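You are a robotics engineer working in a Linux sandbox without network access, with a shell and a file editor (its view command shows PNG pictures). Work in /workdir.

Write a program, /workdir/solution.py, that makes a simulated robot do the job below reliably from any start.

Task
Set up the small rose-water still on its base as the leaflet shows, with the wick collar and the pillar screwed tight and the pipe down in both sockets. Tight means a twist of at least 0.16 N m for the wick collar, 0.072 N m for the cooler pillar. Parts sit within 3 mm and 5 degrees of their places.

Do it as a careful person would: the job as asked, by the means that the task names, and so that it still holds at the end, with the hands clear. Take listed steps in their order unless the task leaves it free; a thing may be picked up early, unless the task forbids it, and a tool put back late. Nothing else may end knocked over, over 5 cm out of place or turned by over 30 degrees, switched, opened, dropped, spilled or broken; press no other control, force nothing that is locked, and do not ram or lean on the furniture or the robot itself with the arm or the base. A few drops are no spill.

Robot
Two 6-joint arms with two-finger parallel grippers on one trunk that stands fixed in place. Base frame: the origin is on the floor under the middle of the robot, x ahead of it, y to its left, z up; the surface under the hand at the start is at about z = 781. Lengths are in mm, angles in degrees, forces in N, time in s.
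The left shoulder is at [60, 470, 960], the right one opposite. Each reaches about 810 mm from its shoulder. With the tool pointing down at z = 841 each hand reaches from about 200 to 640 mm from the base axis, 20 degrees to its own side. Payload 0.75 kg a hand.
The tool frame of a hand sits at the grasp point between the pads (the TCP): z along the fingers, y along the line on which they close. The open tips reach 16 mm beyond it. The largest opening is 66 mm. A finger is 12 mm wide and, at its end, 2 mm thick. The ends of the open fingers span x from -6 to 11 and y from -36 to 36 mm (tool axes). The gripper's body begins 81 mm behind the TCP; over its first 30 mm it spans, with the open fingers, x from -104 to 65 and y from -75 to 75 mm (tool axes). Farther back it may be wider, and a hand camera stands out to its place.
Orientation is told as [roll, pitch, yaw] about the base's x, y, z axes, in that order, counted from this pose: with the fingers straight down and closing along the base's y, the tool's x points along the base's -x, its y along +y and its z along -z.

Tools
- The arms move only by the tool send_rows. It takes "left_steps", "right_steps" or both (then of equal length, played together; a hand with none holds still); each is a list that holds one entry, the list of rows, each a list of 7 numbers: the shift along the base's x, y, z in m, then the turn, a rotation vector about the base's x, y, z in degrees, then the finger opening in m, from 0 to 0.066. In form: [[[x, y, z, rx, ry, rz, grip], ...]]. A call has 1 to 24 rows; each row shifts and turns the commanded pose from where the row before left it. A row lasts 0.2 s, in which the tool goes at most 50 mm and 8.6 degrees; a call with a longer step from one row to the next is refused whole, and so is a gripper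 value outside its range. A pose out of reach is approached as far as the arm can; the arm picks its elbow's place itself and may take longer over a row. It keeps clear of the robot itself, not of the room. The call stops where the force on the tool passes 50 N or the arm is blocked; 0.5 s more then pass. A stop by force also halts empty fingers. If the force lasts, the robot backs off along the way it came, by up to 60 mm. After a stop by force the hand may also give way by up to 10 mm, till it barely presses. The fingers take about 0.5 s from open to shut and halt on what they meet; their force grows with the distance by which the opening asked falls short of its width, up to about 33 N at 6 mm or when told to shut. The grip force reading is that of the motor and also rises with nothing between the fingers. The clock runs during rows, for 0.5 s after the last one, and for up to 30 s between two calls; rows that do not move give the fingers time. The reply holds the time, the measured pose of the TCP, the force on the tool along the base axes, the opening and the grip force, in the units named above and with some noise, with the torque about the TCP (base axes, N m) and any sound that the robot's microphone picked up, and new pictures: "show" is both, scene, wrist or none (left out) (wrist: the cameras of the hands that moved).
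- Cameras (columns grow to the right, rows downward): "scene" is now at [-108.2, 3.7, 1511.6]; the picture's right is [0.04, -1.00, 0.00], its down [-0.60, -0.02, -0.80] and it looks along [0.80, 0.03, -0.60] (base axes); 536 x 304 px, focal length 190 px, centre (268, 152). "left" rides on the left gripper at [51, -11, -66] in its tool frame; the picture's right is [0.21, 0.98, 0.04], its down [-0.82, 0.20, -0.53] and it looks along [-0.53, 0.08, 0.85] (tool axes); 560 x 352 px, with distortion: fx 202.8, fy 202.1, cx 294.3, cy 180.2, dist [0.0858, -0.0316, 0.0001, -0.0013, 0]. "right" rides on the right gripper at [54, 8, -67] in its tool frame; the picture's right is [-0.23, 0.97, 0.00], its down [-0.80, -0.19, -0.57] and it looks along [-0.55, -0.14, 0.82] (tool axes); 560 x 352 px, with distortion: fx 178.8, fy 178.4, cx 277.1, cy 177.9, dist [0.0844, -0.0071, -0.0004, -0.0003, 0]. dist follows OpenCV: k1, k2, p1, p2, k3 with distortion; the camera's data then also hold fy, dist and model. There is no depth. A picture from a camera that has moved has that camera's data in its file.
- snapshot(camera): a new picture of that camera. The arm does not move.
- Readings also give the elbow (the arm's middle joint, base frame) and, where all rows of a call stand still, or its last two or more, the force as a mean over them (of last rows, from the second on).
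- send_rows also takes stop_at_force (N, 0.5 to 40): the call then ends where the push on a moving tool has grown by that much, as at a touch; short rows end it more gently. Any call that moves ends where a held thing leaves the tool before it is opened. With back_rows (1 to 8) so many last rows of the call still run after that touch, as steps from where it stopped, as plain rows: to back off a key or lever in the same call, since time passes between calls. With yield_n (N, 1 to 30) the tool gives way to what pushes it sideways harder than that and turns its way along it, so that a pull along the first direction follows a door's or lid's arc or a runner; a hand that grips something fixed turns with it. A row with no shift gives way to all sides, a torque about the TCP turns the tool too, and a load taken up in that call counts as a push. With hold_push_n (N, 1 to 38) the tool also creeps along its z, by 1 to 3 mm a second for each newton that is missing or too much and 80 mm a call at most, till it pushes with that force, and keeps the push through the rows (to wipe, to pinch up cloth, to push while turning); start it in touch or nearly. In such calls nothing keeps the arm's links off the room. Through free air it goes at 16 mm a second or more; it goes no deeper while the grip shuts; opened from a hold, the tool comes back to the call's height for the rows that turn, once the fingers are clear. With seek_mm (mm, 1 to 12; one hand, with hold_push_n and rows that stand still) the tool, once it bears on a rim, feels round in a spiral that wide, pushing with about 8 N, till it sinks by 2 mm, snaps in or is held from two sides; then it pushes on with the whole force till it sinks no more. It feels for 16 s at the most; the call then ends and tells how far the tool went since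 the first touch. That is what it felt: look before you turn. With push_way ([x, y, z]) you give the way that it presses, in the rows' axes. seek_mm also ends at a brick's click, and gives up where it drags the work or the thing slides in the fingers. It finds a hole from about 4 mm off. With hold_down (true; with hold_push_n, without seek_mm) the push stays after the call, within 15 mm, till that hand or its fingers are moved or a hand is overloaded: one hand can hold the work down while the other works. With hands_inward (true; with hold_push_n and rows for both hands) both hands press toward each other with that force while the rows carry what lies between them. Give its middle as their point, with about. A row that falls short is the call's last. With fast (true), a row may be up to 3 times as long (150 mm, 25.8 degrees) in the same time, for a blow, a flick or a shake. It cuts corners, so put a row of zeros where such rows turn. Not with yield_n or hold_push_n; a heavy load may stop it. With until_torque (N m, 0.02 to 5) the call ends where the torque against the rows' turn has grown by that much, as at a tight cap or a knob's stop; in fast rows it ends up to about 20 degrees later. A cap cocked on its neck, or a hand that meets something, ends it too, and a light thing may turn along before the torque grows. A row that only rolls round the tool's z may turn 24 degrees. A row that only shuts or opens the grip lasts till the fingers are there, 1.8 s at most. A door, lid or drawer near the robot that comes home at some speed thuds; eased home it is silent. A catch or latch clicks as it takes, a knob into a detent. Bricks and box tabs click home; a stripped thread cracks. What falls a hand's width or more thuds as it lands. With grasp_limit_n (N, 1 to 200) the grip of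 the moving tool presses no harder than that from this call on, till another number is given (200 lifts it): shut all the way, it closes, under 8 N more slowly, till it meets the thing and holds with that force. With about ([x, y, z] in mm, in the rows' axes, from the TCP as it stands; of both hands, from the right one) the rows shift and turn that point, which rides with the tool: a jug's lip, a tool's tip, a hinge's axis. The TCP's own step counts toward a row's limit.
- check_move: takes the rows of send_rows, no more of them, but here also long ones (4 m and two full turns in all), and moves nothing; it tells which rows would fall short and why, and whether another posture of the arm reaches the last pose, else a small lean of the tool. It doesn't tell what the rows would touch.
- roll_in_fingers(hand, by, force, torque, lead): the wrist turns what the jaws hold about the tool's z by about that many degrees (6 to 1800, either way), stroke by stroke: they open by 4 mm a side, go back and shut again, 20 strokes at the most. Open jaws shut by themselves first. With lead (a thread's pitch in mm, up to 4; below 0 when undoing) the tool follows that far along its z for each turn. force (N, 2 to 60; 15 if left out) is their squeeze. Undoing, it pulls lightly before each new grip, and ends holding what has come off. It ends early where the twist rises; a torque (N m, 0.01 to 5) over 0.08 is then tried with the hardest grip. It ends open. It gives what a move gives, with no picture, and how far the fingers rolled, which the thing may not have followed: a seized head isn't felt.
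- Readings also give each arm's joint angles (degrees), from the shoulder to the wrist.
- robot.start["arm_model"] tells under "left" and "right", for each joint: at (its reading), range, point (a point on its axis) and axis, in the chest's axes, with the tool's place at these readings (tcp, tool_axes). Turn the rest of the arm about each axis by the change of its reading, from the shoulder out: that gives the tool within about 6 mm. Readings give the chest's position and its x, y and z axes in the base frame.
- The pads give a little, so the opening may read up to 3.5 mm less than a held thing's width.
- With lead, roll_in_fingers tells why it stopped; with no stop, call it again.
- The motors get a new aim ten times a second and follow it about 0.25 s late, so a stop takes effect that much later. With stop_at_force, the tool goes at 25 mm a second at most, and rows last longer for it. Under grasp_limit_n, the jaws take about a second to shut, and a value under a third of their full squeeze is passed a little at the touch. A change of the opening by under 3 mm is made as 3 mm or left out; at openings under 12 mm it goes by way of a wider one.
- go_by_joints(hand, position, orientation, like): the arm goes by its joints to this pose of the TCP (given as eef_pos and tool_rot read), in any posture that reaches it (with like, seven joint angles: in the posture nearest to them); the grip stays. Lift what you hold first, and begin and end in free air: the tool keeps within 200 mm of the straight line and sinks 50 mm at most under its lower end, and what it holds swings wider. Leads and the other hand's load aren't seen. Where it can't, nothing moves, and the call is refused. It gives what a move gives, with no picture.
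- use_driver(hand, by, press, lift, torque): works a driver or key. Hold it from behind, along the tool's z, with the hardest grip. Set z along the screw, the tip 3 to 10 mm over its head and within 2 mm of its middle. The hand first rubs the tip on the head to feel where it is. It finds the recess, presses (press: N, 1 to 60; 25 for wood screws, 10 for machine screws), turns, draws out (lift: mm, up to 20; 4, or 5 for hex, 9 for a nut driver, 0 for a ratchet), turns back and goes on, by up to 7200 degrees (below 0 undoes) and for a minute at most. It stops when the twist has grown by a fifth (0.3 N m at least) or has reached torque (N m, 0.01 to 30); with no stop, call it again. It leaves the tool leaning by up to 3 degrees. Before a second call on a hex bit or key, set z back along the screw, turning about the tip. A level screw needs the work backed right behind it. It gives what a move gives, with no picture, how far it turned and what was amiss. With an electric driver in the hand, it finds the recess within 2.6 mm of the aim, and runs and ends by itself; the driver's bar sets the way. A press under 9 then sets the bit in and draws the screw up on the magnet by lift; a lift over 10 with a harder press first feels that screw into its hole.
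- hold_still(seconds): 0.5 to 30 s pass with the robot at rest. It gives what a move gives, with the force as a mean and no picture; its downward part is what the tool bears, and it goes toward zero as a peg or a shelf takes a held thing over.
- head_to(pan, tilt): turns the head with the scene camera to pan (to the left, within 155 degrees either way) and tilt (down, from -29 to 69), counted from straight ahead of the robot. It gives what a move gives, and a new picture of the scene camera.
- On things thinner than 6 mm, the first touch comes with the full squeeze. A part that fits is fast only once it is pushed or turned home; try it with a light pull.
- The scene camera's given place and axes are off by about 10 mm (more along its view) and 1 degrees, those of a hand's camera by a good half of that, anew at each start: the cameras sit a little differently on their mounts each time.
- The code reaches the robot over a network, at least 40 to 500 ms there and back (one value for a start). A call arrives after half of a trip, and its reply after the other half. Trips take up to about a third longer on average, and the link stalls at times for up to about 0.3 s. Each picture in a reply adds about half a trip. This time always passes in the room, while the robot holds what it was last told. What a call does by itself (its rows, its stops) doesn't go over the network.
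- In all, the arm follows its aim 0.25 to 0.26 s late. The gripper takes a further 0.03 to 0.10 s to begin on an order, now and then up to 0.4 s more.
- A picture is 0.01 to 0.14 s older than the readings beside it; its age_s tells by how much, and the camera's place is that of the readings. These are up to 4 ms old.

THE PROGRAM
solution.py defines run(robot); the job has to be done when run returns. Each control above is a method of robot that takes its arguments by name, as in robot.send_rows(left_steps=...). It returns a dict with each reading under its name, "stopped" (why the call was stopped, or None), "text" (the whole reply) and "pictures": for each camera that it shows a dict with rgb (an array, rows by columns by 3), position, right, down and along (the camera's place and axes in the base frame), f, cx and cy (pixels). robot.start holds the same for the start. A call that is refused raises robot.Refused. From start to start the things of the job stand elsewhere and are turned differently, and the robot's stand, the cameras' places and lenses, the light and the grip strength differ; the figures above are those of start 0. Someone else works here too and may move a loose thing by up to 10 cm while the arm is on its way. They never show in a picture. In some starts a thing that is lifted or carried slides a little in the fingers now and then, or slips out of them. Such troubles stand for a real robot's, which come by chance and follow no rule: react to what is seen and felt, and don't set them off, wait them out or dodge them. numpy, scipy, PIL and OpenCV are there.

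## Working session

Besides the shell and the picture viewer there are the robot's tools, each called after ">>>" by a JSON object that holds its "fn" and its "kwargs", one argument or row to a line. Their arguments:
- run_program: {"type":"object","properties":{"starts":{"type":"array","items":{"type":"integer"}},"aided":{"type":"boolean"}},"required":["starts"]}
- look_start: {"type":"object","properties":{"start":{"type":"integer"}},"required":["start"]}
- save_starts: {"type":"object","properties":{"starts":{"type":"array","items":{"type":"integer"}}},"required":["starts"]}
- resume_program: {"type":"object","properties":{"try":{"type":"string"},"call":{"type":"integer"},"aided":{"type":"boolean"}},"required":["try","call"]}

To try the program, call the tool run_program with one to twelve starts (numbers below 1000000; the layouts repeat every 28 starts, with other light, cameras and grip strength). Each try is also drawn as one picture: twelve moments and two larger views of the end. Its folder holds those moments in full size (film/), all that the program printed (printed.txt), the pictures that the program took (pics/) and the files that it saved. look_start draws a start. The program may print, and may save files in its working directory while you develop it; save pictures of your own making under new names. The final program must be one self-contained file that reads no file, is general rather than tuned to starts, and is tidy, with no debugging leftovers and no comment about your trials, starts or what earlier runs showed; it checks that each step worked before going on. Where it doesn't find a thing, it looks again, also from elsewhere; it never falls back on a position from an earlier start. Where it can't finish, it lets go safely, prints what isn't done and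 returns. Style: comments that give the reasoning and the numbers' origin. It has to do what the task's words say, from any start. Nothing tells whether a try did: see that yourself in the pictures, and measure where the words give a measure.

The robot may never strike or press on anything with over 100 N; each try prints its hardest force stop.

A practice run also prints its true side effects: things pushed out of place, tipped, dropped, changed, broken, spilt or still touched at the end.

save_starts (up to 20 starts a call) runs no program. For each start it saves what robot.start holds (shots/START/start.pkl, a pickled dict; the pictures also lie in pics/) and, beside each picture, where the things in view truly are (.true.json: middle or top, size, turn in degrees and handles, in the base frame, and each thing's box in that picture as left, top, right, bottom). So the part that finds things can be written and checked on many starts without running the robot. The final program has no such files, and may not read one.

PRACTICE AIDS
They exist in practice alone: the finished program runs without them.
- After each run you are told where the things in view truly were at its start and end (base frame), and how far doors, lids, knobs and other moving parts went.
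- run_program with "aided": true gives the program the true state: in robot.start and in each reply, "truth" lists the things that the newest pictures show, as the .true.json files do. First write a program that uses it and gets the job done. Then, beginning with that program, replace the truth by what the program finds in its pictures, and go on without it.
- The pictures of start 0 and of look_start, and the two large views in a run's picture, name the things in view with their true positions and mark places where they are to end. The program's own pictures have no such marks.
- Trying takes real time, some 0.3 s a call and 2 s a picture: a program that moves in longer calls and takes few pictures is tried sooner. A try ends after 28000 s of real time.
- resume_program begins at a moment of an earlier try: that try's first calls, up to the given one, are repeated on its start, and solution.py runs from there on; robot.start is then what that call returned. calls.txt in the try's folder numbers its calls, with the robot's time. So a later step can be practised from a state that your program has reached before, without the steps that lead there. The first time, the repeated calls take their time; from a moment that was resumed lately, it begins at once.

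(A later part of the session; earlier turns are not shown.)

```bash
cd /workdir && cat src/j_job.py
```

```text
# ======================================================================================
# The job
# ======================================================================================

# Postures high over the table from which a hand's camera sees its half of it. They turn every joint, so
# that the calibration can tell the joints' errors apart, and they keep the two arms clear of each other.
SURVEY = np.array([[39, 24, 55, 18, 108, 85], [4, -26, 121, 36, 70, 49], [-12, -21, 129, 52, 67, 20],
                   [68, -24, 126, -38, 69, 116], [63, 10, 96, -50, 73, 91], [64, -8, 97, -17, 83, 36],
                   [58, -2, 101, -27, 63, 30], [35, 40, 30, -3, 111, -19], [-3, 27, 58, -1, 111, -94],
                   [-18, 0, 100, 20, 68, -104], [-10, -25, 110, 10, 85, -20]], float)
TRIES = 6       # for each step
MISHAPS = Failure, ValueError, IndexError       # the last two are how numpy tells of an empty search or a singular fit


class Job(Handler):
    def __init__(self, robot):
        super().__init__(Rig(robot), Scene())
        self.turned, self.tight = {}, set()      # degrees by screwed part, and those that are tight
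        self.base_drawn = self.burner_tried = False

    def explore(self):
        """Look over the table with both hands, calibrate the arms from those pictures, and find the things."""
        views = []
        for attempt in range(3):
            for q in SURVEY + attempt * np.array([-3, -2, -2, 0, 0, 15]):
                self.rig.play({arm: arm.aims(arm.sweep(q)) for arm in self.arms}, rest=1, show="wrist")
                views += self.rig.views()
            self.rig.call("head_to", pan=0, tilt=48)
            errors, landmarks, sightings = calibrate(views + self.rig.views())
            keep(self, views, errors, landmarks, sightings)  # dbg
            for arm in self.arms:
                arm.errors = errors[arm.hand]
                arm.anchor(PARKED)
            try:
                self.scene.explore(views, landmarks)
                return
            except Failure as failure:
                print(f"Looking again: {failure}.")
        raise Failure("the kit is not to be seen")

    def take_stock(self):
        """Look over the table anew with the empty hands, and find whatever is not where it was thought to be."""
        scene, views = self.scene, []
        for arm in (arm for arm in self.arms if not arm.load):
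            arm.opening = FULL_OPENING
            postures = SURVEY + RANDOM.uniform(-1, 1, SURVEY.shape) * [8, 3, 3, 8, 5, 25]
            for q in postures[Room(scene, arm).clearance(postures, tool_balls(FULL_OPENING), 40) > 35]:
                with suppress(Failure):
                    self.travel(arm, q)
                    views.append(self.rig.snapshot(arm.hand))
            self.park(arm)
        scene.review(views, self.arms)

    def recover(self, set_down):
        """After a mishap: draw the hands back, and put their loads down if asked."""
        for arm in self.arms:
            if arm.load and not arm.still_holds and arm.load.carrier is arm:
                arm.load.ride_on(None)
                self.scene.lost.add(arm.load)
            if arm.load and arm.load.carrier is not arm:
                arm.load = None
        for arm in sorted(self.arms, key=lambda arm: bool(arm.load)):
            with suppress(Failure):
                if Room(self.scene, arm).clearance(arm.q, hand_and_load(arm)) < 20:
                    if arm.load:
                        self.lift(arm, -40 if arm is self.burner_holder else 40)
                    else:
                        self.release(arm, 0 if arm.other.load else 0.5)
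            if arm.load:
                self.check_load(arm, self.rig.snapshot(arm.hand))
            self.park(arm)
        if set_down:
            self.free_hands()

    def free_hands(self, keep=None):
        # The burner comes last: it may need the other hand.
        for thing in reversed(self.scene.things.values()):
            if thing.carrier in self.arms and thing is not keep:
                self.set_down(thing)

    def draw_nearer(self, name):
        """Slide the bare base by the stretch of its brass rim that is nearest to its middle."""
        base = self.scene.things[name]
        start, goal, holds, plans = base.frame, nearer_place(self.scene), Holds(base), []
        for arm in self.arms:
            room = Room(self.scene, arm, base, PARKED)
            costs = holds.costs_at(room, start, 0) + holds.costs_at(room, goal, 0) + norm(holds.tools[:, :2, 3]) / 2
            plans.append((costs.min(), arm, costs.argmin()))
        cost, arm, index = min(plans, key=lambda plan: plan[0])
        dbg("  base", difference(goal, start).round(), far_reach(base, start).round(), far_reach(base, goal).round(), round(cost, 1), arm.hand)
        if np.isfinite(cost) and far_reach(base, goal) < far_reach(base, start) - 8:
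            self.reach(arm, base, holds.tools[index], holds.widths[index], 0.5)
            self.base_drawn = True
            arm.grip(0, grasp_limit_n=200.0)
            for _ in range(3):       # the soft arm falls short at first
                arm.glide(goal @ holds.tools[index], 3)
            base.frame = arm.tool @ inverse(holds.tools[index])
            base.frame = pose([*base.frame[:2, 3], start[2, 3]], about(2, heading(base.frame[:3, 0])))
            arm.glide(arm.tool, focus=None)
            self.release(arm)
            self.take_stock()
            dbg("  base", difference(base.frame, start).round(), far_reach(base, base.frame).round())
        self.base_drawn = True

    @property
    def burner_holder(self):
        """The hand that has the burner by the side of its tank, if any."""
        return next((arm for arm in self.arms if arm.load is self.scene.things["burner"] and arm.hold[2, 2] > -0.1), None)

    def hold_up_burner(self, holder):
        """The burner spins freely in its well, and two hands have no room there. So it is held up for the screwing."""
        burner = self.scene.things["burner"]
        axial = pose((33 * burner.scale + 18) * UP, about(2, heading(holder.hold[:3, 2])) @ TOOL_DOWN)
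        hands = [(holder.other, tool, 30) for tool in swung(axial, np.array([90.0, 180, -90]))]
        self.park(holder.other)
        self.carry(holder, meeting_place(self.scene, burner, [(holder, holder.hold, holder.gap), *hands], 30)[0])

    def seat_collar(self):
        scene, collar, burner = self.scene, self.scene.things["collar"], self.scene.things["burner"]
        holder = self.burner_holder
        if not holder:
            self.free_hands()
        costs = {arm: 0 if arm.load is collar else direct_cost(scene, arm, collar, hold_like(arm, 29, 0, 100))
                 for arm in self.arms}
        if holder and costs[holder.other] > RELAY:
            self.seat("burner")
        # The hand that screws is also the one that lifts the burner out and puts it back.
        arm = holder.other if holder else min(self.arms, key=lambda arm: min(costs[arm], RELAY) + direct_cost(
            scene, arm, burner, hold_like(arm, 29, 0, 400)))
        if costs[arm] > RELAY:
            self.relay(collar)
        self.park(self.burner_holder or self.fetch(burner, hold_like(arm.other, 50, 105)))
        self.fetch(collar, hold_like(arm, 29, 0))
        self.hold_up_burner(arm.other)
        tools = self.scene.seat("collar") @ swung(moved(arm.hold, 5 * UP), BEARINGS)
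        prices, spans = best_stroke(tool_costs(Room(self.scene, arm), tools, arm.gap, rise=0))
        if not np.isfinite(prices).any():
            raise Failure("the collar cannot be brought over the burner")
        self.insert(arm, BEARINGS[prices.argmin()])
        # The first stroke is made before letting go, so that the thread holds the collar.
        collar.ride_on(burner)
        self.twist(arm, collar, spans[prices.argmin()], -3 * collar.frame[:3, 2])
        self.turned["collar"] = spans[prices.argmin()]
        self.release(arm, rise=0)
        return arm

    def seat(self, name):
        thing = self.scene.things[name]
        lost = thing in self.scene.lost
        if lost or not thing.carrier and norm(self.scene.misfit(name)) < 15:     # after a mishap it may be home all the same
            place = self.scene.seat(name)[:3, 3]
            self.scene.lost.discard(thing)
            with suppress(Failure):
                self.verify(min(self.arms, key=lambda arm: (bool(arm.load), norm(place - shoulder(arm.hand)))), thing)
            if lost and not self.scene.seated(name):
                self.scene.lost.add(thing)
                raise Failure(f"the {name} is nowhere to be seen")
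        if not self.scene.seated(name):
            self.turned[name] = 0
            self.tight.discard(name)
            if name == "collar":
                arm = self.seat_collar()
            else:
                self.free_hands(keep=thing)
                arm = self.place(thing)
                self.release(arm)
            self.verify(arm, thing)
        self.burner_tried = True
        print("Seated the {}: {:.1f} mm aside, {:.1f} mm up, {:.1f} degrees off.".format(name, *self.scene.misfit(name)))

    def tighten(self, name):
        """Screw a part down stroke by stroke, till the twist that is asked for keeps showing. The pads slip
        soon beyond it, and so they spare the thread."""
        thing, seat = self.scene.things[name], SEATS[name]
        arms, rise = self.arms, 0.5
        if name == "collar":
            holder = self.burner_holder
            if not holder or holder.q[0] < 15:
                holder = holder or self.fetch(thing.carrier, hold_like(None, 50, 105))
                self.hold_up_burner(holder)
            arms, rise = [holder.other], 0
        arm, hold, width, span = plan_strokes(self.scene, arms, thing, rise)
        if rise:
            self.park(arm.other)
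        else:       # The thread would draw low fingertips onto the tank, and their rubbing would pass for tightness.
            hold = moved(hold, 3 * UP)
        self.reach(arm, thing, hold, width, rise)
        # Pads that slip for long walk off a part sideways, so the torque is read every 20 degrees. The reading holds
        # the joints' friction. A stroke with open fingers, and the early strokes, tell how much that is at each stop.
        stops = int(np.ceil(span / 20))
        step = span / stops
        idle = [[self.twist(arm, thing, step)] for _ in range(stops)]
        due = 360 * seat.thread / seat.pitch       # a thread takes from 0.7 to 1.2 times as many degrees
        last = max(1.5 * due, self.turned[name] + due / 2)
        stop, twists, squeeze, first = stops, [0.0] * 8, 22.0, thing.middle
        while name not in self.tight and self.turned[name] < last:
            overdue = self.turned[name] > 1.25 * due
            resists = twists[-1] > 0.06 or overdue
            if stop == stops or resists:
                squeeze += 4 * (resists and twists[-1] < seat.torque + 0.06)
                self.swing_back(arm, thing, hold, width, -stop * step, -(stop % stops) * step)
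                self.shut(arm, thing, width, squeeze)
                stop %= stops
            # Each stroke drags the base a little, so the hand leads it back.
            back = np.clip(first - thing.middle, -5, 5) * [1, 1, 0] * (thing.root.name == "base")
            torque = self.twist(arm, thing, step, back / stops)
            excess = torque - np.median(idle[stop])
            self.turned[name] += step
            thing.frame = thing.frame @ pose(-np.clip(self.scene.misfit(name)[1], 0, step * seat.pitch / 360) * UP)
            dbg("   stroke", round(self.turned[name]), round(torque, 3), round(excess, 3), squeeze, stop, back.round(1))
            truth(self, arm, thing)  # dbg
            if self.turned[name] < 0.65 * due:
                idle[stop].append(torque)
            else:
                twists.append(excess)
            # The reading scatters by 0.03 N m, so a short run of readings has to show twice that on top.
            # The friction with open fingers alone may be off by 0.15 N m; then the count has to agree too.
            felt = max(np.median(twists[-5:]) - 0.06, np.median(twists[-8:]) - (0 if overdue else 0.02))
            if felt > seat.torque and (overdue or len(idle[stop]) > 2):
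                self.tight.add(name)
            stop += 1
        self.release(arm, rise)
        if self.verify(arm, thing) > 2.5 or name not in self.tight:
            self.tight.discard(name)
            raise Failure(f"the {name} has not come down tight")
        print(f"Tightened the {name}: {self.turned[name]:.0f} degrees, {np.median(twists[-3:]):.2f} N m.")

    def open_steps(self):
        """What is still to do, in the leaflet's order."""
        steps, base = [], self.scene.things.get("base")
        if base and far_reach(base, base.frame) > 20 and not (self.base_drawn or self.burner_tried):
            steps.append((self.draw_nearer, "base"))
        for name, seat in SEATS.items():
            if not base or not self.scene.seated(name):
                steps.append((self.seat, name))
            if seat.thread and name not in self.tight:
                steps.append((self.tighten, name))
        if self.burner_tried:       # it is out of its well while the collar is screwed on
            steps.sort(key=lambda step: step[1] != "collar")
        return steps

    def work(self):
        self.explore()
        failures, troubled = Counter(), False
        while steps := self.open_steps():
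            step, name = steps[0]
            try:
                mark(self, "recover" if troubled else step.__name__, name)  # dbg
                if troubled:
                    self.recover(set_down=failures[name] > 2 or all(arm.load for arm in self.arms))
                    self.take_stock()
                else:
                    step(name)
                troubled = False
            except MISHAPS as failure:
                failures[name] += 1
                if not isinstance(failure, Failure): dbg(__import__("traceback").format_exc())  # dbg
                dbg("FAIL", name, failure, self.rig.robot.n)
                if failures[name] >= TRIES:
                    raise
                print(f"Starting over with the {name}: {failure}.")
                troubled = True


def run(robot):
    robot = Rec(robot)  # dbg
    job = Job(robot)
    try:
        job.work()
        for arm in job.arms:
            job.park(arm)
        print("The still is set up.")
    except MISHAPS as failure:
        with suppress(*MISHAPS):
            if job.scene.front is not None:
                job.recover(set_down=True)
        print(f"Stopped: {failure}. Not done: "
              + (", ".join(f"{step.__name__} the {name}" for step, name in job.open_steps()) or "park the arms") + ".")
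    report(job)  # dbg
```

```bash
cd /workdir && cat src/e_fit.py src/f_scene.py
```

```text
# ======================================================================================
# Fitting shapes to the edges in pictures
# ======================================================================================

SURE = 0.33       # the share of an outline that pictures bear out: 0.4 to 0.9 in true fits, seldom over 0.25 in false ones


class Thing:
    def __init__(self, name, frame, scale=1.0):
        self.name, self.shape, self.scale = name, SHAPES[name], scale
        self.carrier, self.local = None, frame

    @property
    def frame(self):
        return self.carrier.frame @ self.local if self.carrier else self.local

    @frame.setter
    def frame(self, frame):
        self.local = inverse(self.carrier.frame) @ frame if self.carrier else frame

    def ride_on(self, carrier):
        """From now on this thing goes where the carrier goes."""
        frame, self.carrier = self.frame, carrier
        self.frame = frame

    def goes_with(self, other):
        return self is other or bool(self.carrier and self.carrier.goes_with(other))

    @property
    def root(self):
        """The lowest thing of the stack that this one is part of."""
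        return self.carrier.root if isinstance(self.carrier, Thing) else self

    def at(self, points):
        frame = self.frame
        return (self.scale * np.asarray(points, float)) @ frame[:3, :3].T + frame[:3, 3]

    @property
    def middle(self):
        return self.at(self.shape.middle)


def edge_code(pixels, normals):
    """Place and direction of edge points in one vector; 15 degrees weigh as much as a pixel and a half."""
    return np.c_[pixels, 3 * (normals[:, 0] ** 2 - normals[:, 1] ** 2), 6 * normals[:, 0] * normals[:, 1]]


def picture_edges(rgb):
    """Ridges of the colour gradient, to a fraction of a pixel: places, normals and strengths."""
    smooth = cv2.GaussianBlur(rgb.astype(np.float32), None, 0.6)
    gx, gy = (cv2.Scharr(smooth, -1, *order, scale=1 / 32) for order in ((1, 0), (0, 1)))
    xx, xy, yy = ((a * b).mean(2) for a, b in ((gx, gx), (gx, gy), (gy, gy)))
    strength = np.sqrt((xx + yy) / 2 + np.hypot((xx - yy) / 2, xy))
    rows, columns = np.nonzero(strength > 3)
    angle = np.arctan2(2 * xy, xx - yy)[rows, columns] / 2
    normals, pixels = np.c_[np.cos(angle), np.sin(angle)], np.c_[columns, rows]
    before, here, after = (ndimage.map_coordinates(strength.T, (pixels + k * normals).T, order=1) for k in (-1, 0, 1))
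    ridge = (here > before) & (here >= after)
    offset = (after - before)[ridge] / (4 * here - 2 * before - 2 * after)[ridge]
    return pixels[ridge] + offset[:, None] * normals[ridge], normals[ridge], here[ridge]


DIRECTIONS = 12


def edge_evidence(rgb):
    """For each direction and pixel, how much nearer an edge of that direction is than chance has it there."""
    pixels, normals, strength = picture_edges(rgb)
    columns, rows = np.clip(np.rint(pixels), 0, np.array(rgb.shape[1::-1]) - 1).astype(int).T
    evidence = np.zeros((DIRECTIONS,) + rgb.shape[:2], np.float32)
    for k, layer in enumerate(evidence):
        off = wrap(2 * (heading(normals) - k * 180 / DIRECTIONS)) / 2
        layer[rows, columns] = np.minimum(strength / 10, 1) * np.exp(-(off / 20) ** 4)
        layer[:] = cv2.GaussianBlur(cv2.dilate(layer, np.ones((3, 3))), None, 0.6)
        layer -= cv2.blur(layer, (21, 21))
    return (100 * evidence).astype(np.int8)


def visible_outline(thing, view, others=()):
    """The edge points in sight of a thing and of what rides on it (in its own frame), their normals in the
    picture, and their lengths in pixels."""
    ends = []
    for member in (member for member in (thing, *others) if member.goes_with(thing)):
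        local, step = member.shape.outline(transform(inverse(member.frame), view.eye[None])[0] / member.scale)
        pairs = member.at(np.stack([local - step / 2, local + step / 2], 1))[view.sees(member.at(local))]
        for other in (thing, *others):
            ways = other.middle - view.eye, member.middle - view.eye
            if np.radians(angle_between(*ways)) < 1.3 * (other.shape.radius / norm(ways[0])
                                                         + member.shape.radius / norm(ways[1])):
                pairs = pairs[~hidden(view.eye, pairs.mean(1), other.at(other.shape.triangles))]
        ends.append(pairs)
    ends = np.vstack(ends)
    along = view.pixels(ends[:, 1]) - view.pixels(ends[:, 0])
    return (transform(inverse(thing.frame), ends.mean(1)) / thing.scale, unit(along)[:, ::-1] * [1, -1],
            np.minimum(norm(along), 3))


def fit(thing, views, spread, others=(), pivot=None, axes=np.eye(3), tolerance=3.0):
    """Draw the thing's outline onto the nearest edges of the pictures. `spread` is how far its shift (3),
    its turn about the pivot (3) and its size (in percent) may be off. Returns the share of the outline that
    the pictures bear out, and the outline's length in pixels."""
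    pivot = thing.shape.middle if pivot is None else pivot
    axes = block_diag(axes, axes, 1)
    stiffness = axes * np.maximum(spread, 1e-3) ** -2.0 @ axes.T
    total, matched, length = np.zeros(7), 0, 0
    for step in range(12):
        if step % 6 == 0:
            outlines = [(view, *visible_outline(thing, view, others)) for view in views]
        width = max(0.6, tolerance * 0.75 ** step)
        normal, pull, matched, length = stiffness, -stiffness @ total, 0, 0
        for view, local, across, weight in outlines:
            points = thing.at(local)
            pixels = view.pixels(points)
            tree, strength = view.edges
            distance, index = tree.query(edge_code(pixels, across))
            slope = ((view.pixels(points + 0.1 * np.eye(3)[:, None]) - pixels) * across).sum(-1).T / 0.1
            lever = points - thing.at(pivot)
            slope = np.c_[slope, np.radians(np.cross(lever, slope)), (lever * slope).sum(1) / 100]
            trust = weight * np.minimum(strength[index] / 10, 1) / (1 + (distance / width / 1.5) ** 2) ** 2
            # Neighbouring pixels share their errors, so about ten count as one measurement.
            weighted = slope.T * trust / (10 * width ** 2)
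            normal = normal + weighted @ slope
            pull = pull + weighted @ ((tree.data[index, :2] - pixels) * across).sum(1)
            matched += weight @ ((distance < 1.6) * np.minimum(strength[index] / 6, 1))
            length += weight.sum()
        change = np.linalg.solve(normal, pull)
        total += change
        place, rot = thing.at(pivot) + change[:3], turn(change[3:6]) @ thing.frame[:3, :3]
        thing.scale *= 1 + change[6] / 100
        thing.frame = pose(place - rot @ pivot * thing.scale, rot)
    return matched / max(length, 1), length


def edge_support(view, pairs):
    """The evidence for short edges, given by their two ends in the camera's frame, and which of them are in sight."""
    pixels = view.lens(pairs)
    rows, columns = cells_of(view.free, pixels[..., 0, :])
    across = np.rint((heading(pixels[..., 1, :] - pixels[..., 0, :]) + 90) * DIRECTIONS / 180).astype(int)
    free = view.free[rows, columns]
    return view.evidence[across % DIRECTIONS, rows, columns] * free / np.float32(100), free


def likeness(thing, frames, views, count=64):
    """For each frame, the mean evidence along the outlines that the thing would show there. It is quick and
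    coarse: 0.25 to 0.5 for the true frame, and mostly under 0.15 for a chance likeness."""
    total, seen = np.zeros(len(frames)), np.zeros(len(frames))
    rots = frames[:, :3, :3]
    middles = frames[:, :3, 3] + rots @ thing.shape.middle * thing.scale
    for view in views:
        some = np.nonzero(view.sees(middles) | (norm(middles - view.eye) < 150 + thing.shape.radius))[0]
        if not len(some):
            continue
        eye = np.einsum("nij,ni->nj", rots[some], view.eye - middles[some])
        cells = np.rint(np.c_[5 * unit(eye), np.log2(np.clip(norm(eye), 100, 300))]).astype(int)
        _, first, kind = np.unique(cells @ 12 ** np.arange(4), return_index=True, return_inverse=True)
        local = np.array([thing.shape.sketch(*cell)[:count].reshape(-1, 3).T for cell in cells[first]])[kind]
        placed = (inverse(view.frame)[:3] @ frames[some]).astype(np.float32)
        points = placed[..., :3] * np.float32(thing.scale) @ local + placed[..., 3:]
        evidence, free = edge_support(view, np.swapaxes(points, 1, 2).reshape(-1, count, 2, 3))
        weight = 300 / np.maximum(norm(eye), 150)       # near views tell more
        total[some] += weight * evidence.mean(1)
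        seen[some] += weight * free.mean(1)
    return total / (seen + 0.25 * len(views) ** 0.5)    # a glimpse does not count in full


def likeliest(thing, frames, views, count, keep):
    return frames[np.argsort(-likeness(thing, frames, views, count), kind="stable")[:max(keep, 1)]]


def scattered(thing, frames, reach, pivot=None, axes=np.eye(3)):
    """These frames, each shifted (3) and turned about the pivot (3) at random within a reach."""
    steps = RANDOM.uniform(-1, 1, (len(frames), 6)) * reach
    places = frames[:, :3] @ [*thing.scale * (thing.shape.middle if pivot is None else pivot), 1]
    rots = axes @ about(0, steps[:, 3]) @ about(1, steps[:, 4]) @ about(2, steps[:, 5]) @ axes.T
    return pose(places + steps[:, :3] @ axes.T, rots) @ pose(-places) @ frames


def contenders(thing, frames, views, keep):
    """The likeliest frames, leaving out those that are within 12 mm of a better one."""
    frames, kept = likeliest(thing, likeliest(thing, frames, views, 16, 200 + 5 * keep), views, 64, len(frames)), []
    marks = thing.shape.middle + thing.shape.radius * np.array([UP, -UP, [not thing.shape.round, 0, 0]])
    while len(frames) and len(kept) < keep:
        kept.append(frames[0])
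        frames = frames[norm(transform(frames - frames[0], marks)).max(1) > 12]
    return np.array(kept)


def breed(thing, frames, views, reach, pivot=None, axes=np.eye(3)):
    """Narrow many rough frames down to a few good ones, by scattering the contenders less widely in each round."""
    for share, keep in ((1, 200), (0.7, 120), (0.45, 60), (0.3, 30), (0.2, 15), (0.12, 10)):
        frames = contenders(thing, frames, views, keep)
        brood = np.repeat(frames, 25 + 1000 // keep, 0)
        frames = np.vstack([frames, scattered(thing, brood, share * np.array(reach), pivot, axes)])
    return contenders(thing, frames, views, 6)


def merit(share, length):
    """How strongly a fit speaks for its frame, or against it. What is out of sight says nothing."""
    return length * (share - SURE)


def match(thing, views, spread, reach, others=(), pivot=None, axes=np.eye(3)):
    """As fit(), but if a frame farther off, within `reach`, fits clearly better, then that one is taken."""
    first = thing.frame
    near, near_frame = fit(thing, views, [*spread, 0], others, pivot, axes), thing.frame
    thing.frame = first
    for share, count in ((1, 400 + 2400 // len(views)), (0.3, 150)):
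        frames = scattered(thing, np.array([thing.frame] * count), share * np.array(reach), pivot, axes)
        thing.frame = likeliest(thing, np.array([thing.frame, *frames]), views, 64, 1)[0]
    if norm(thing.at(thing.shape.edge) - transform(near_frame, thing.scale * thing.shape.edge)).max() > 1.5:
        far = fit(thing, views, [*spread, 0], others, pivot, axes)
        if far[0] > near[0] + 0.04 + 25 / max(far[1], 1):      # a short outline matches by chance more easily
            return far
    thing.frame = near_frame
    return near


def match_load(arm, views, others):
    """As match(), over all the ways in which a load can slide, pivot and roll between the pads."""
    thing, before, pinch, across = arm.load, arm.load.frame, arm.pinch, arm.tool[:3, 1]
    section, roll = (before[:3, 0], 180) if thing.name == "pipe" else (before[:3, 2], 12)
    side = unit(np.cross(across, section))
    axes, spread = np.c_[side, across, np.cross(side, across)], np.array([2.5, 1.5, 2.5, 1, 2.5, 4])
    reaches = [14, 4, 25, 3, 80, roll] * np.where([1, 0, 1, 0, 1, 1], RANDOM.uniform(0.1, 1, (40000, 6)), 1)
    frames = scattered(thing, np.array([before] * len(reaches)), reaches, pinch, axes)
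    starts, trials = [before, *breed(thing, frames, views, 3 * spread, pinch, axes)], []
    # Highlights run along the edges of bright metal and catch a fit, so the best one is nudged again and again.
    for k in range(60):
        thing.frame = starts[k] if k < len(starts) else scattered(thing, thing.frame[None], spread, pinch, axes)[0]
        result = fit(thing, views, [*spread, 0], others, pinch, axes, 2)
        trials.append((merit(*result) - min(norm(difference(thing.frame, before)[3:]), 25), result, thing.frame))
        _, result, thing.frame = max(trials, key=lambda trial: trial[0])
    return result
# ======================================================================================
# Finding the things on the table
# ======================================================================================

class Seat:
    """Where a part belongs in the frame of the part that bears it, how far it goes down into or over that,
    and which of its own points lead the way. A screwed part goes the last `thread` mm by turning."""

    def __init__(self, parent, place, depth, tips=((0, 0, 0),), thread=0.0, pitch=0.0, torque=0.0):
        self.parent, self.place, self.depth, self.tips = parent, np.array(place, float), depth, np.array(tips, float)
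        self.lead, self.thread, self.pitch, self.torque = self.tips.mean(0), thread, pitch, torque


SEATS = {       # in the leaflet's order
    "burner": Seat("base", (*BURNER_WELL, 13), 8.7),
    "collar": Seat("burner", (0, 0, 26.3), 8.7, thread=6.7, pitch=2.0, torque=0.16),
    "ring": Seat("base", (*BURNER_WELL, 20.6), 8.2),
    "pot": Seat("ring", (0, 0, 60.3), 7.6),
    "basket": Seat("pot", (0, 0, 38.5), 46.1),
    "head": Seat("pot", (0, 0, 75), 9.6),
    "pillar": Seat("base", (*STUD, 20.3), 12.6, thread=4.1, pitch=1.0, torque=0.072),
    "bottle": Seat("base", (*BOTTLE_WELL, 13), 8.7),
    "funnel": Seat("bottle", (0, 0, 58.9), 15.6),
    "drum": Seat("pillar", (0, -EYE[1], 102.5), 31.9, [EYE]),
    "pipe": Seat("base", (9.5, 0, 194.5), 17, [(-PIPE_HALF_SPAN, 0, PIPE_STEP), (PIPE_HALF_SPAN, 0, 0)]),
}
SNUG = ("pillar", "drum", "pipe")       # these have about a millimetre of play
COVERS = {"burner": "ring", "collar": "ring", "ring": "pot", "basket": "pot", "pillar": "drum"}
HOLE_DEPTHS = {"drum": 12.0, "pillar": 18.0, "pipe": 18.0, "funnel": 16.0}    # these stand in holes of their board
GRID_STEP = 6.0       # the edge evidence forgives about 3 mm at the distance of the survey pictures
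TABLE_GRID = np.mgrid[230:830:GRID_STEP, -780:780:GRID_STEP].reshape(2, -1).T     # all that the hands can reach
# Over an empty seat a false fit may reach 0.35, and most parts that are there show 0.55 or more. Three are fainter.
PRESENT = {**dict.fromkeys(SEATS, 0.42), "base": SURE, "burner": SURE, "collar": SURE, "basket": 0.27}
< truncated lines 267-296 >
...ond = self.beyond(points)
        return norm(np.maximum(beyond, 0)) + np.minimum(beyond.max(-1), 0)


def find_board(views, spots, top):
    """The rectangle round these spots, at this height, whose sides show best."""
    yaws, margins = np.arange(0, 360, 1.5), np.arange(12, 130, 2)
    outward, along = np.moveaxis(about(2, yaws)[..., :2], -1, 0)
    offsets = (outward @ spots.T).max(1)[:, None] + margins
    stretch = np.linspace((along @ spots.T).min(1), (along @ spots.T).max(1), 10).T
    points = offsets[..., None, None] * outward[:, None, None] + (stretch[..., None] * along[:, None])[:, None]
    pairs = np.stack([points, points + along[:, None, None]], -2) + top * UP
    shows = sum(edge_support(view, transform(inverse(view.frame), pairs).astype(np.float32))[0].sum(-1)
                for view in views)
    sides = shows.max(1).reshape(4, -1).sum(0).argmax() + len(yaws) // 4 * np.arange(4)
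    # Of several clear edges the nearest is the board's own.
    clear = np.minimum(shows[sides], 0.6 * shows[sides].max(1, keepdims=True))
    high, low = offsets[sides, clear.argmax(1)].reshape(2, 2) + 2
    return Slab(pose(rot=about(2, yaws[sides[0]])) @ pose([*(high - low) / 2, top]), (high + low) / 2)


class Scene:
    def __init__(self):
        self.things, self.lost, self.boards, self.clutter = {}, set(), [], np.zeros((0, 3))
        self.table, self.front, self.scale = None, None, 1.0

    def others(self, thing):
        """All other things whose places are known."""
        return [other for other in self.things.values()
                if other is not thing and not any(other.goes_with(lost) for lost in self.lost - {thing})]

    def slabs(self):
        base = self.things["base"]
        return self.boards + [Slab(moved(base.frame, self.scale * BASE_TOP * UP), self.scale * BASE_HALF)]

    def ground(self, spots, margin=0.0):
        """The points of the table or the slabs at these spots, with the slabs made larger by a margin."""
        points = np.c_[spots, np.full(len(spots), self.table)]
        for slab in self.slabs():
            points[slab.beyond(points)[:, :2].max(1) < margin, 2] = slab.frame[2, 3]
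        return points

    def seat(self, name):
        """The frame that a part is to have. Round parts on the base take their bearing from it."""
        seat, base = SEATS[name], self.things["base"]
        parent = self.things[seat.parent]
        place, rot = parent.frame[:3, 3], (base if parent.goes_with(base) else parent).frame[:3, :3]
        if name == "pipe" and self.seated("drum"):
            first, second = self.things["head"].at(72 * UP), self.things["drum"].at(78 * UP)      # in the sockets
            return pose([*(first + second)[:2] / 2, base.at(seat.place)[2]], about(2, heading(second - first)))
        return pose(place, rot) @ pose(self.scale * seat.place)

    def bearers(self, thing):
        return [self.things[name] for name in (("head", "drum") if thing.name == "pipe" else (SEATS[thing.name].parent,))]

    def seated(self, name):
        return self.things[name].carrier is self.things[SEATS[name].parent]

    def misfit(self, name):
        """How far a part is beside its seat, above it, and turned from it."""
        thing, lead = self.things[name], self.scale * SEATS[name].lead
        frame = pose(-lead) @ inverse(self.seat(name)) @ thing.frame @ pose(lead)
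        angle = angle_between(frame[:3, 2], UP) if thing.shape.round else norm(turn_vector(frame[:3, :3]))
        return norm(frame[:2, 3]), frame[2, 3], angle

    def covered(self, thing):
        """A part inside or under others shows too little to be judged, and it cannot have left."""
        return thing.name in COVERS and self.seated(thing.name) and self.seated(COVERS[thing.name])

    def gone(self, thing, views):
        """Whether these pictures show the thing's place well, and nothing like it there."""
        before = thing.local
        share, length = fit(thing, views, [1.5, 1.5, 1.5, 0, 0, 0, 0], self.others(thing))
        thing.local = before
        if length > 150 and share < 0.35: dbg("   gone?", thing.name, round(share, 2), round(length))  # dbg
        return length > 150 and share < 0.55 * SURE

    def overlaps(self, thing):
        """Whether the thing shares its room with another part, as it does when taken for one that looks alike."""
        skins = [other.at(other.shape.skin) for other in self.others(thing)
                 if other.name != "base" and not other.goes_with(thing) and norm(other.middle - thing.middle) < 150]
        return bool(skins) and np.mean(cKDTree(np.vstack(skins)).query(thing.at(thing.shape.skin[::7]))[0] < 4) > 0.12

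    def sunk(self, thing):
        """Whether the thing would have to reach down into the table or a slab. Only upright parts fit into holes."""
        points = thing.at(thing.shape.skin)
        depth = 5 + HOLE_DEPTHS.get(thing.name, 8) * (thing.frame[2, 2] > 0.9)
        return thing.name != "base" and np.mean((self.ground(points[:, :2], -8) - points)[:, 2] > depth) > 0.05

    def search(self, thing, views, spots, turns=(np.eye(3),)):
        """Put a thing where it matches best, resting on one of these spots in one of these turns with any yaw.
        Returns the credit of that match."""
        middle, frames = thing.scale * thing.shape.middle, []
        for rot in turns:
            edge = (thing.scale * thing.shape.edge - middle) @ rot.T
            places = spots - edge[:, 2].min() * UP
            any_yaw = thing.shape.round and abs(rot[2, 2]) > 0.99
            for yaw in [0] if any_yaw else np.arange(0, 360, np.degrees(1.5 * GRID_STEP / norm(edge[:, :2]).max())):
                frames.append(likeliest(thing, pose(places, about(2, yaw) @ rot) @ pose(-middle), views,
                                        3 + 40 // len(views) + 20000 // (len(spots) + 1000),
                                        50 + len(spots) // (15 if any_yaw else 100)))
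        return self.settle(thing, views, np.vstack(frames)) if len(spots) else 0

    def settle(self, thing, views, frames):
        """Put a thing into the best frame that can be had near these, and return its credit."""
        lean = 0 if frames[:, 2, 2].min() > 0.99 else 1       # what does not stand may be propped on an edge
        reach = np.maximum([6, 6, 4, 0, 0, 400 / thing.shape.radius], lean * np.array([9, 9, 12, 22, 22, 22]))
        trials = []
        for frame in breed(thing, frames, views, reach):
            spins = about(2, np.arange(0, 1 if thing.shape.round else 360, 3))
            thing.frame = likeliest(thing, frame @ pose(rot=spins), views, 64, 1)[0]
            trials.append((self.credit(thing, views), thing.frame))
        credit, thing.frame = max(trials, key=lambda trial: trial[0])
        return credit

    def credit(self, thing, views):
        """Fit a thing and rate the match: 0.12 or more for most true ones, and 0 if it is unsure or impossible."""
        lean = 0 if thing.frame[2, 2] > 0.99 else 4
        share = fit(thing, views, [2, 2, 2, lean, lean, 3, 0], self.others(thing))[0]
        credit = share * likeness(thing, thing.frame[None], views)[0]
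        if credit > 0.06: dbg("   found?", thing.name, thing.middle.round(), angle_between(thing.frame[:3, 2], UP).round(), round(credit, 3), round(share, 2), self.overlaps(thing), self.sunk(thing))  # dbg
        return credit * (share > SURE and credit > 0.08 and not self.overlaps(thing) and not self.sunk(thing))

    def find(self, thing, views):
        """Look for a thing, however it may stand or lie: round its last place, caught on its seat, and all over the table."""
        self.lost.add(thing)
        was, middle, trials = thing.frame, thing.middle, []

        def note(credit):
            # A plain underside matches more easily than a top with faint details. Most things stay upright, and near.
            credit *= (1.35 if thing.frame[2, 2] > 0.99 else 1) / (1 + min(norm((thing.middle - middle)[:2]) / 600, 0.6))
            trials.append((credit, thing.frame))

        if thing.name == "base":
            note(self.search(thing, views, spots_near(middle, 260, self.table)))
        else:
            note(self.credit(thing, views))
            depth = SEATS[thing.name].depth / 2 + 4
            caught = np.array([moved(self.seat(thing.name), (depth - 3) * UP)] * 8000)
            if norm(thing.middle[:2] - caught[0, :2, 3]) < 60:
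                note(0.7 * self.settle(thing, views, scattered(thing, caught, [15, 15, depth, 30, 30, 30])))
            for grid in (spots_near(middle, 170, 0)[:, :2], TABLE_GRID):
                spots = np.unique(np.vstack([self.ground(grid, margin) for margin in (-15, 15)]), axis=0)
                note(self.search(thing, views, spots))
                note(self.search(thing, views, spots, lying_turns(thing.shape)))
                if thing.name in HOLE_DEPTHS:
                    note(self.search(thing, views, spots[spots[:, 2] > self.table] - HOLE_DEPTHS[thing.name] * UP))
                if max(credit for credit, _ in trials) > 0.2:
                    break
        credit, thing.frame = max([(0.07, was), *trials], key=lambda trial: trial[0])
        dbg("   find", thing.name, np.round([trial[0] for trial in trials], 2))
        if credit > 0.07:
            self.lost.remove(thing)
            self.turn_over(thing, views)

    def turn_over(self, thing, views):
        """A part that lies on its side may also match end for end. Tells whether that way has proved clearly better."""
        if not thing.shape.round or abs(thing.frame[2, 2]) > 0.8:
            return False
        spread, others = np.array([2, 2, 2, 4, 4, 4]), self.others(thing)
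        kept, frame = merit(*match(thing, views, spread, 2.5 * spread, others)), thing.frame
        ends = np.outer(np.arange(0, 4 * thing.shape.middle[2]), UP)
        thing.frame = likeliest(thing, frame @ pose(ends, about(0, 180)), views, 64, 1)[0]
        turned = merit(*match(thing, views, spread, 2.5 * spread, others))
        dbg("   over", thing.name, round(kept), round(turned))
        if turned > kept + 10 + 0.05 * abs(kept) and not self.sunk(thing):
            return True
        thing.frame = frame
        return False

    def turn_pipe(self, clue, views):
        """Take the pipe to be the other way round if this detail of it then shows clearly better."""
        pipe = self.things["pipe"]
        frames = pipe.frame @ pose(rot=about(2, [0, 180]))
        kept, turned = (merit(*fit(Thing(clue, frame, self.scale), views, [1, 1, 0.5, 0, 0, 0, 0], self.others(pipe)))
                        for frame in frames)
        dbg("   ends", round(kept), round(turned))
        pipe.frame = frames[int(turned > kept + 10)]

    def explore(self, views, landmarks):
        """Find the table's height, the size of the kit, the boards and the parts on them."""
        self.things = {name: Thing(name, np.eye(4)) for name in ("base", *SEATS)}
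        self.lost, self.boards = set(self.things.values()), []
        # Most landmarks lie on the table or on the boards. The table is near 781, give or take 1 cm for the
        # robot's stand and as much for the calibration.
        levels = np.arange(758.0, 805)
        heights = landmarks[norm(landmarks[:, :2] - [450, 0]) < 550, 2] - levels[:, None]
        self.table = levels[sum(np.exp(-((heights - top) / 3) ** 2) for top in (0, BASE_TOP, BOARD_TOP)).sum(1).argmax()]
        base = self.things["base"]
        for base.scale in (1.0, 0.97, 1.03):
            if self.search(base, views, spots_near([530, 0], 260, self.table)):
                break
        else:
            raise Failure("the base is nowhere to be seen")
        for _ in range(2):
            fit(base, views, [2, 2, 3, 0, 0, 2, 3])
        self.table, self.scale = base.frame[2, 3], base.scale
        self.lost.remove(base)
        for thing in self.lost:
            thing.scale = self.scale
        for group in (("pot", "ring", "head", "burner", "basket"), ("pillar", "bottle", "drum", "pipe", "collar")):
            places = []
            for thing in map(self.things.get, group):
                height = self.table + BOARD_TOP - HOLE_DEPTHS.get(thing.name, 0)
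                area = (np.mean(places, 0), 260) if places else (base.middle, 700)
                if self.search(thing, views, spots_near(*area, height)):
                    self.lost.remove(thing)
                    places.append(thing.frame[:3, 3])
            if len(places) < 3:
                raise Failure(f"the board of the {group[0]} is nowhere to be seen")
            self.boards.append(find_board(views, np.array(places), self.table + self.scale * BOARD_TOP))
        self.turn_pipe("pipe ends", views)
        for thing in [thing for thing in self.things.values() if thing in self.lost]:
            self.find(thing, views)
        self.front = min(thing.middle[0] for thing in self.others(None))
        skins = cKDTree(np.vstack([thing.at(thing.shape.skin) for thing in self.others(None)]))
        landmarks = landmarks[(landmarks[:, 2] > self.table + 35) & (skins.query(landmarks)[0] > 30)]
        # A lone landmark in the air is a false match.
        post = self.things["pipe"].at([-PIPE_HALF_SPAN, 0, 22])
        self.clutter = np.vstack([landmarks[(norm(landmarks - landmarks[:, None]) < 45).sum(1) >= 3], post])

    def review(self, views, arms, sought):
        """Check all things that no hand has against new pictures, and search for those that are gone."""
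        things = [thing for thing in self.things.values() if thing.carrier not in arms]
        for thing in (thing for thing in things if thing.root not in self.lost):
            before, lean, yaw = thing.frame, 0 if thing.name == "base" else 2, 0 if thing.shape.round else 3
            spread = np.array([2, 2, 2, lean, lean, yaw])
            share, length = match(thing, views, spread, 5 * spread, self.others(thing), axes=before[:3, :3])
            dbg("   review", thing.name, round(share, 2), round(length), difference(thing.frame, before).round(1))
            # A thing that is hardly in sight is taken to have stayed, except the one that was not got hold of.
            benefit = -25 if thing is sought and not thing.carrier else 40
            if length * (share - max(PRESENT[thing.name], SURE)) + benefit < 0 and not self.covered(thing):
                self.lost.add(thing)
            # The close look at a part in its seat counts for more than these far ones, unless it has clearly moved.
            seen = merit(share, length) > 15 and not self.covered(thing)
            if seen and (not thing.carrier or norm(difference(thing.frame, before)) > 8):
                thing.ride_on(None)
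            else:
                thing.frame = before
        for thing in (thing for thing in things if thing in self.lost):
            thing.ride_on(None)
            self.find(thing, views)
        if self.things["base"] in self.lost:
            raise Failure("the base is nowhere to be seen")
```

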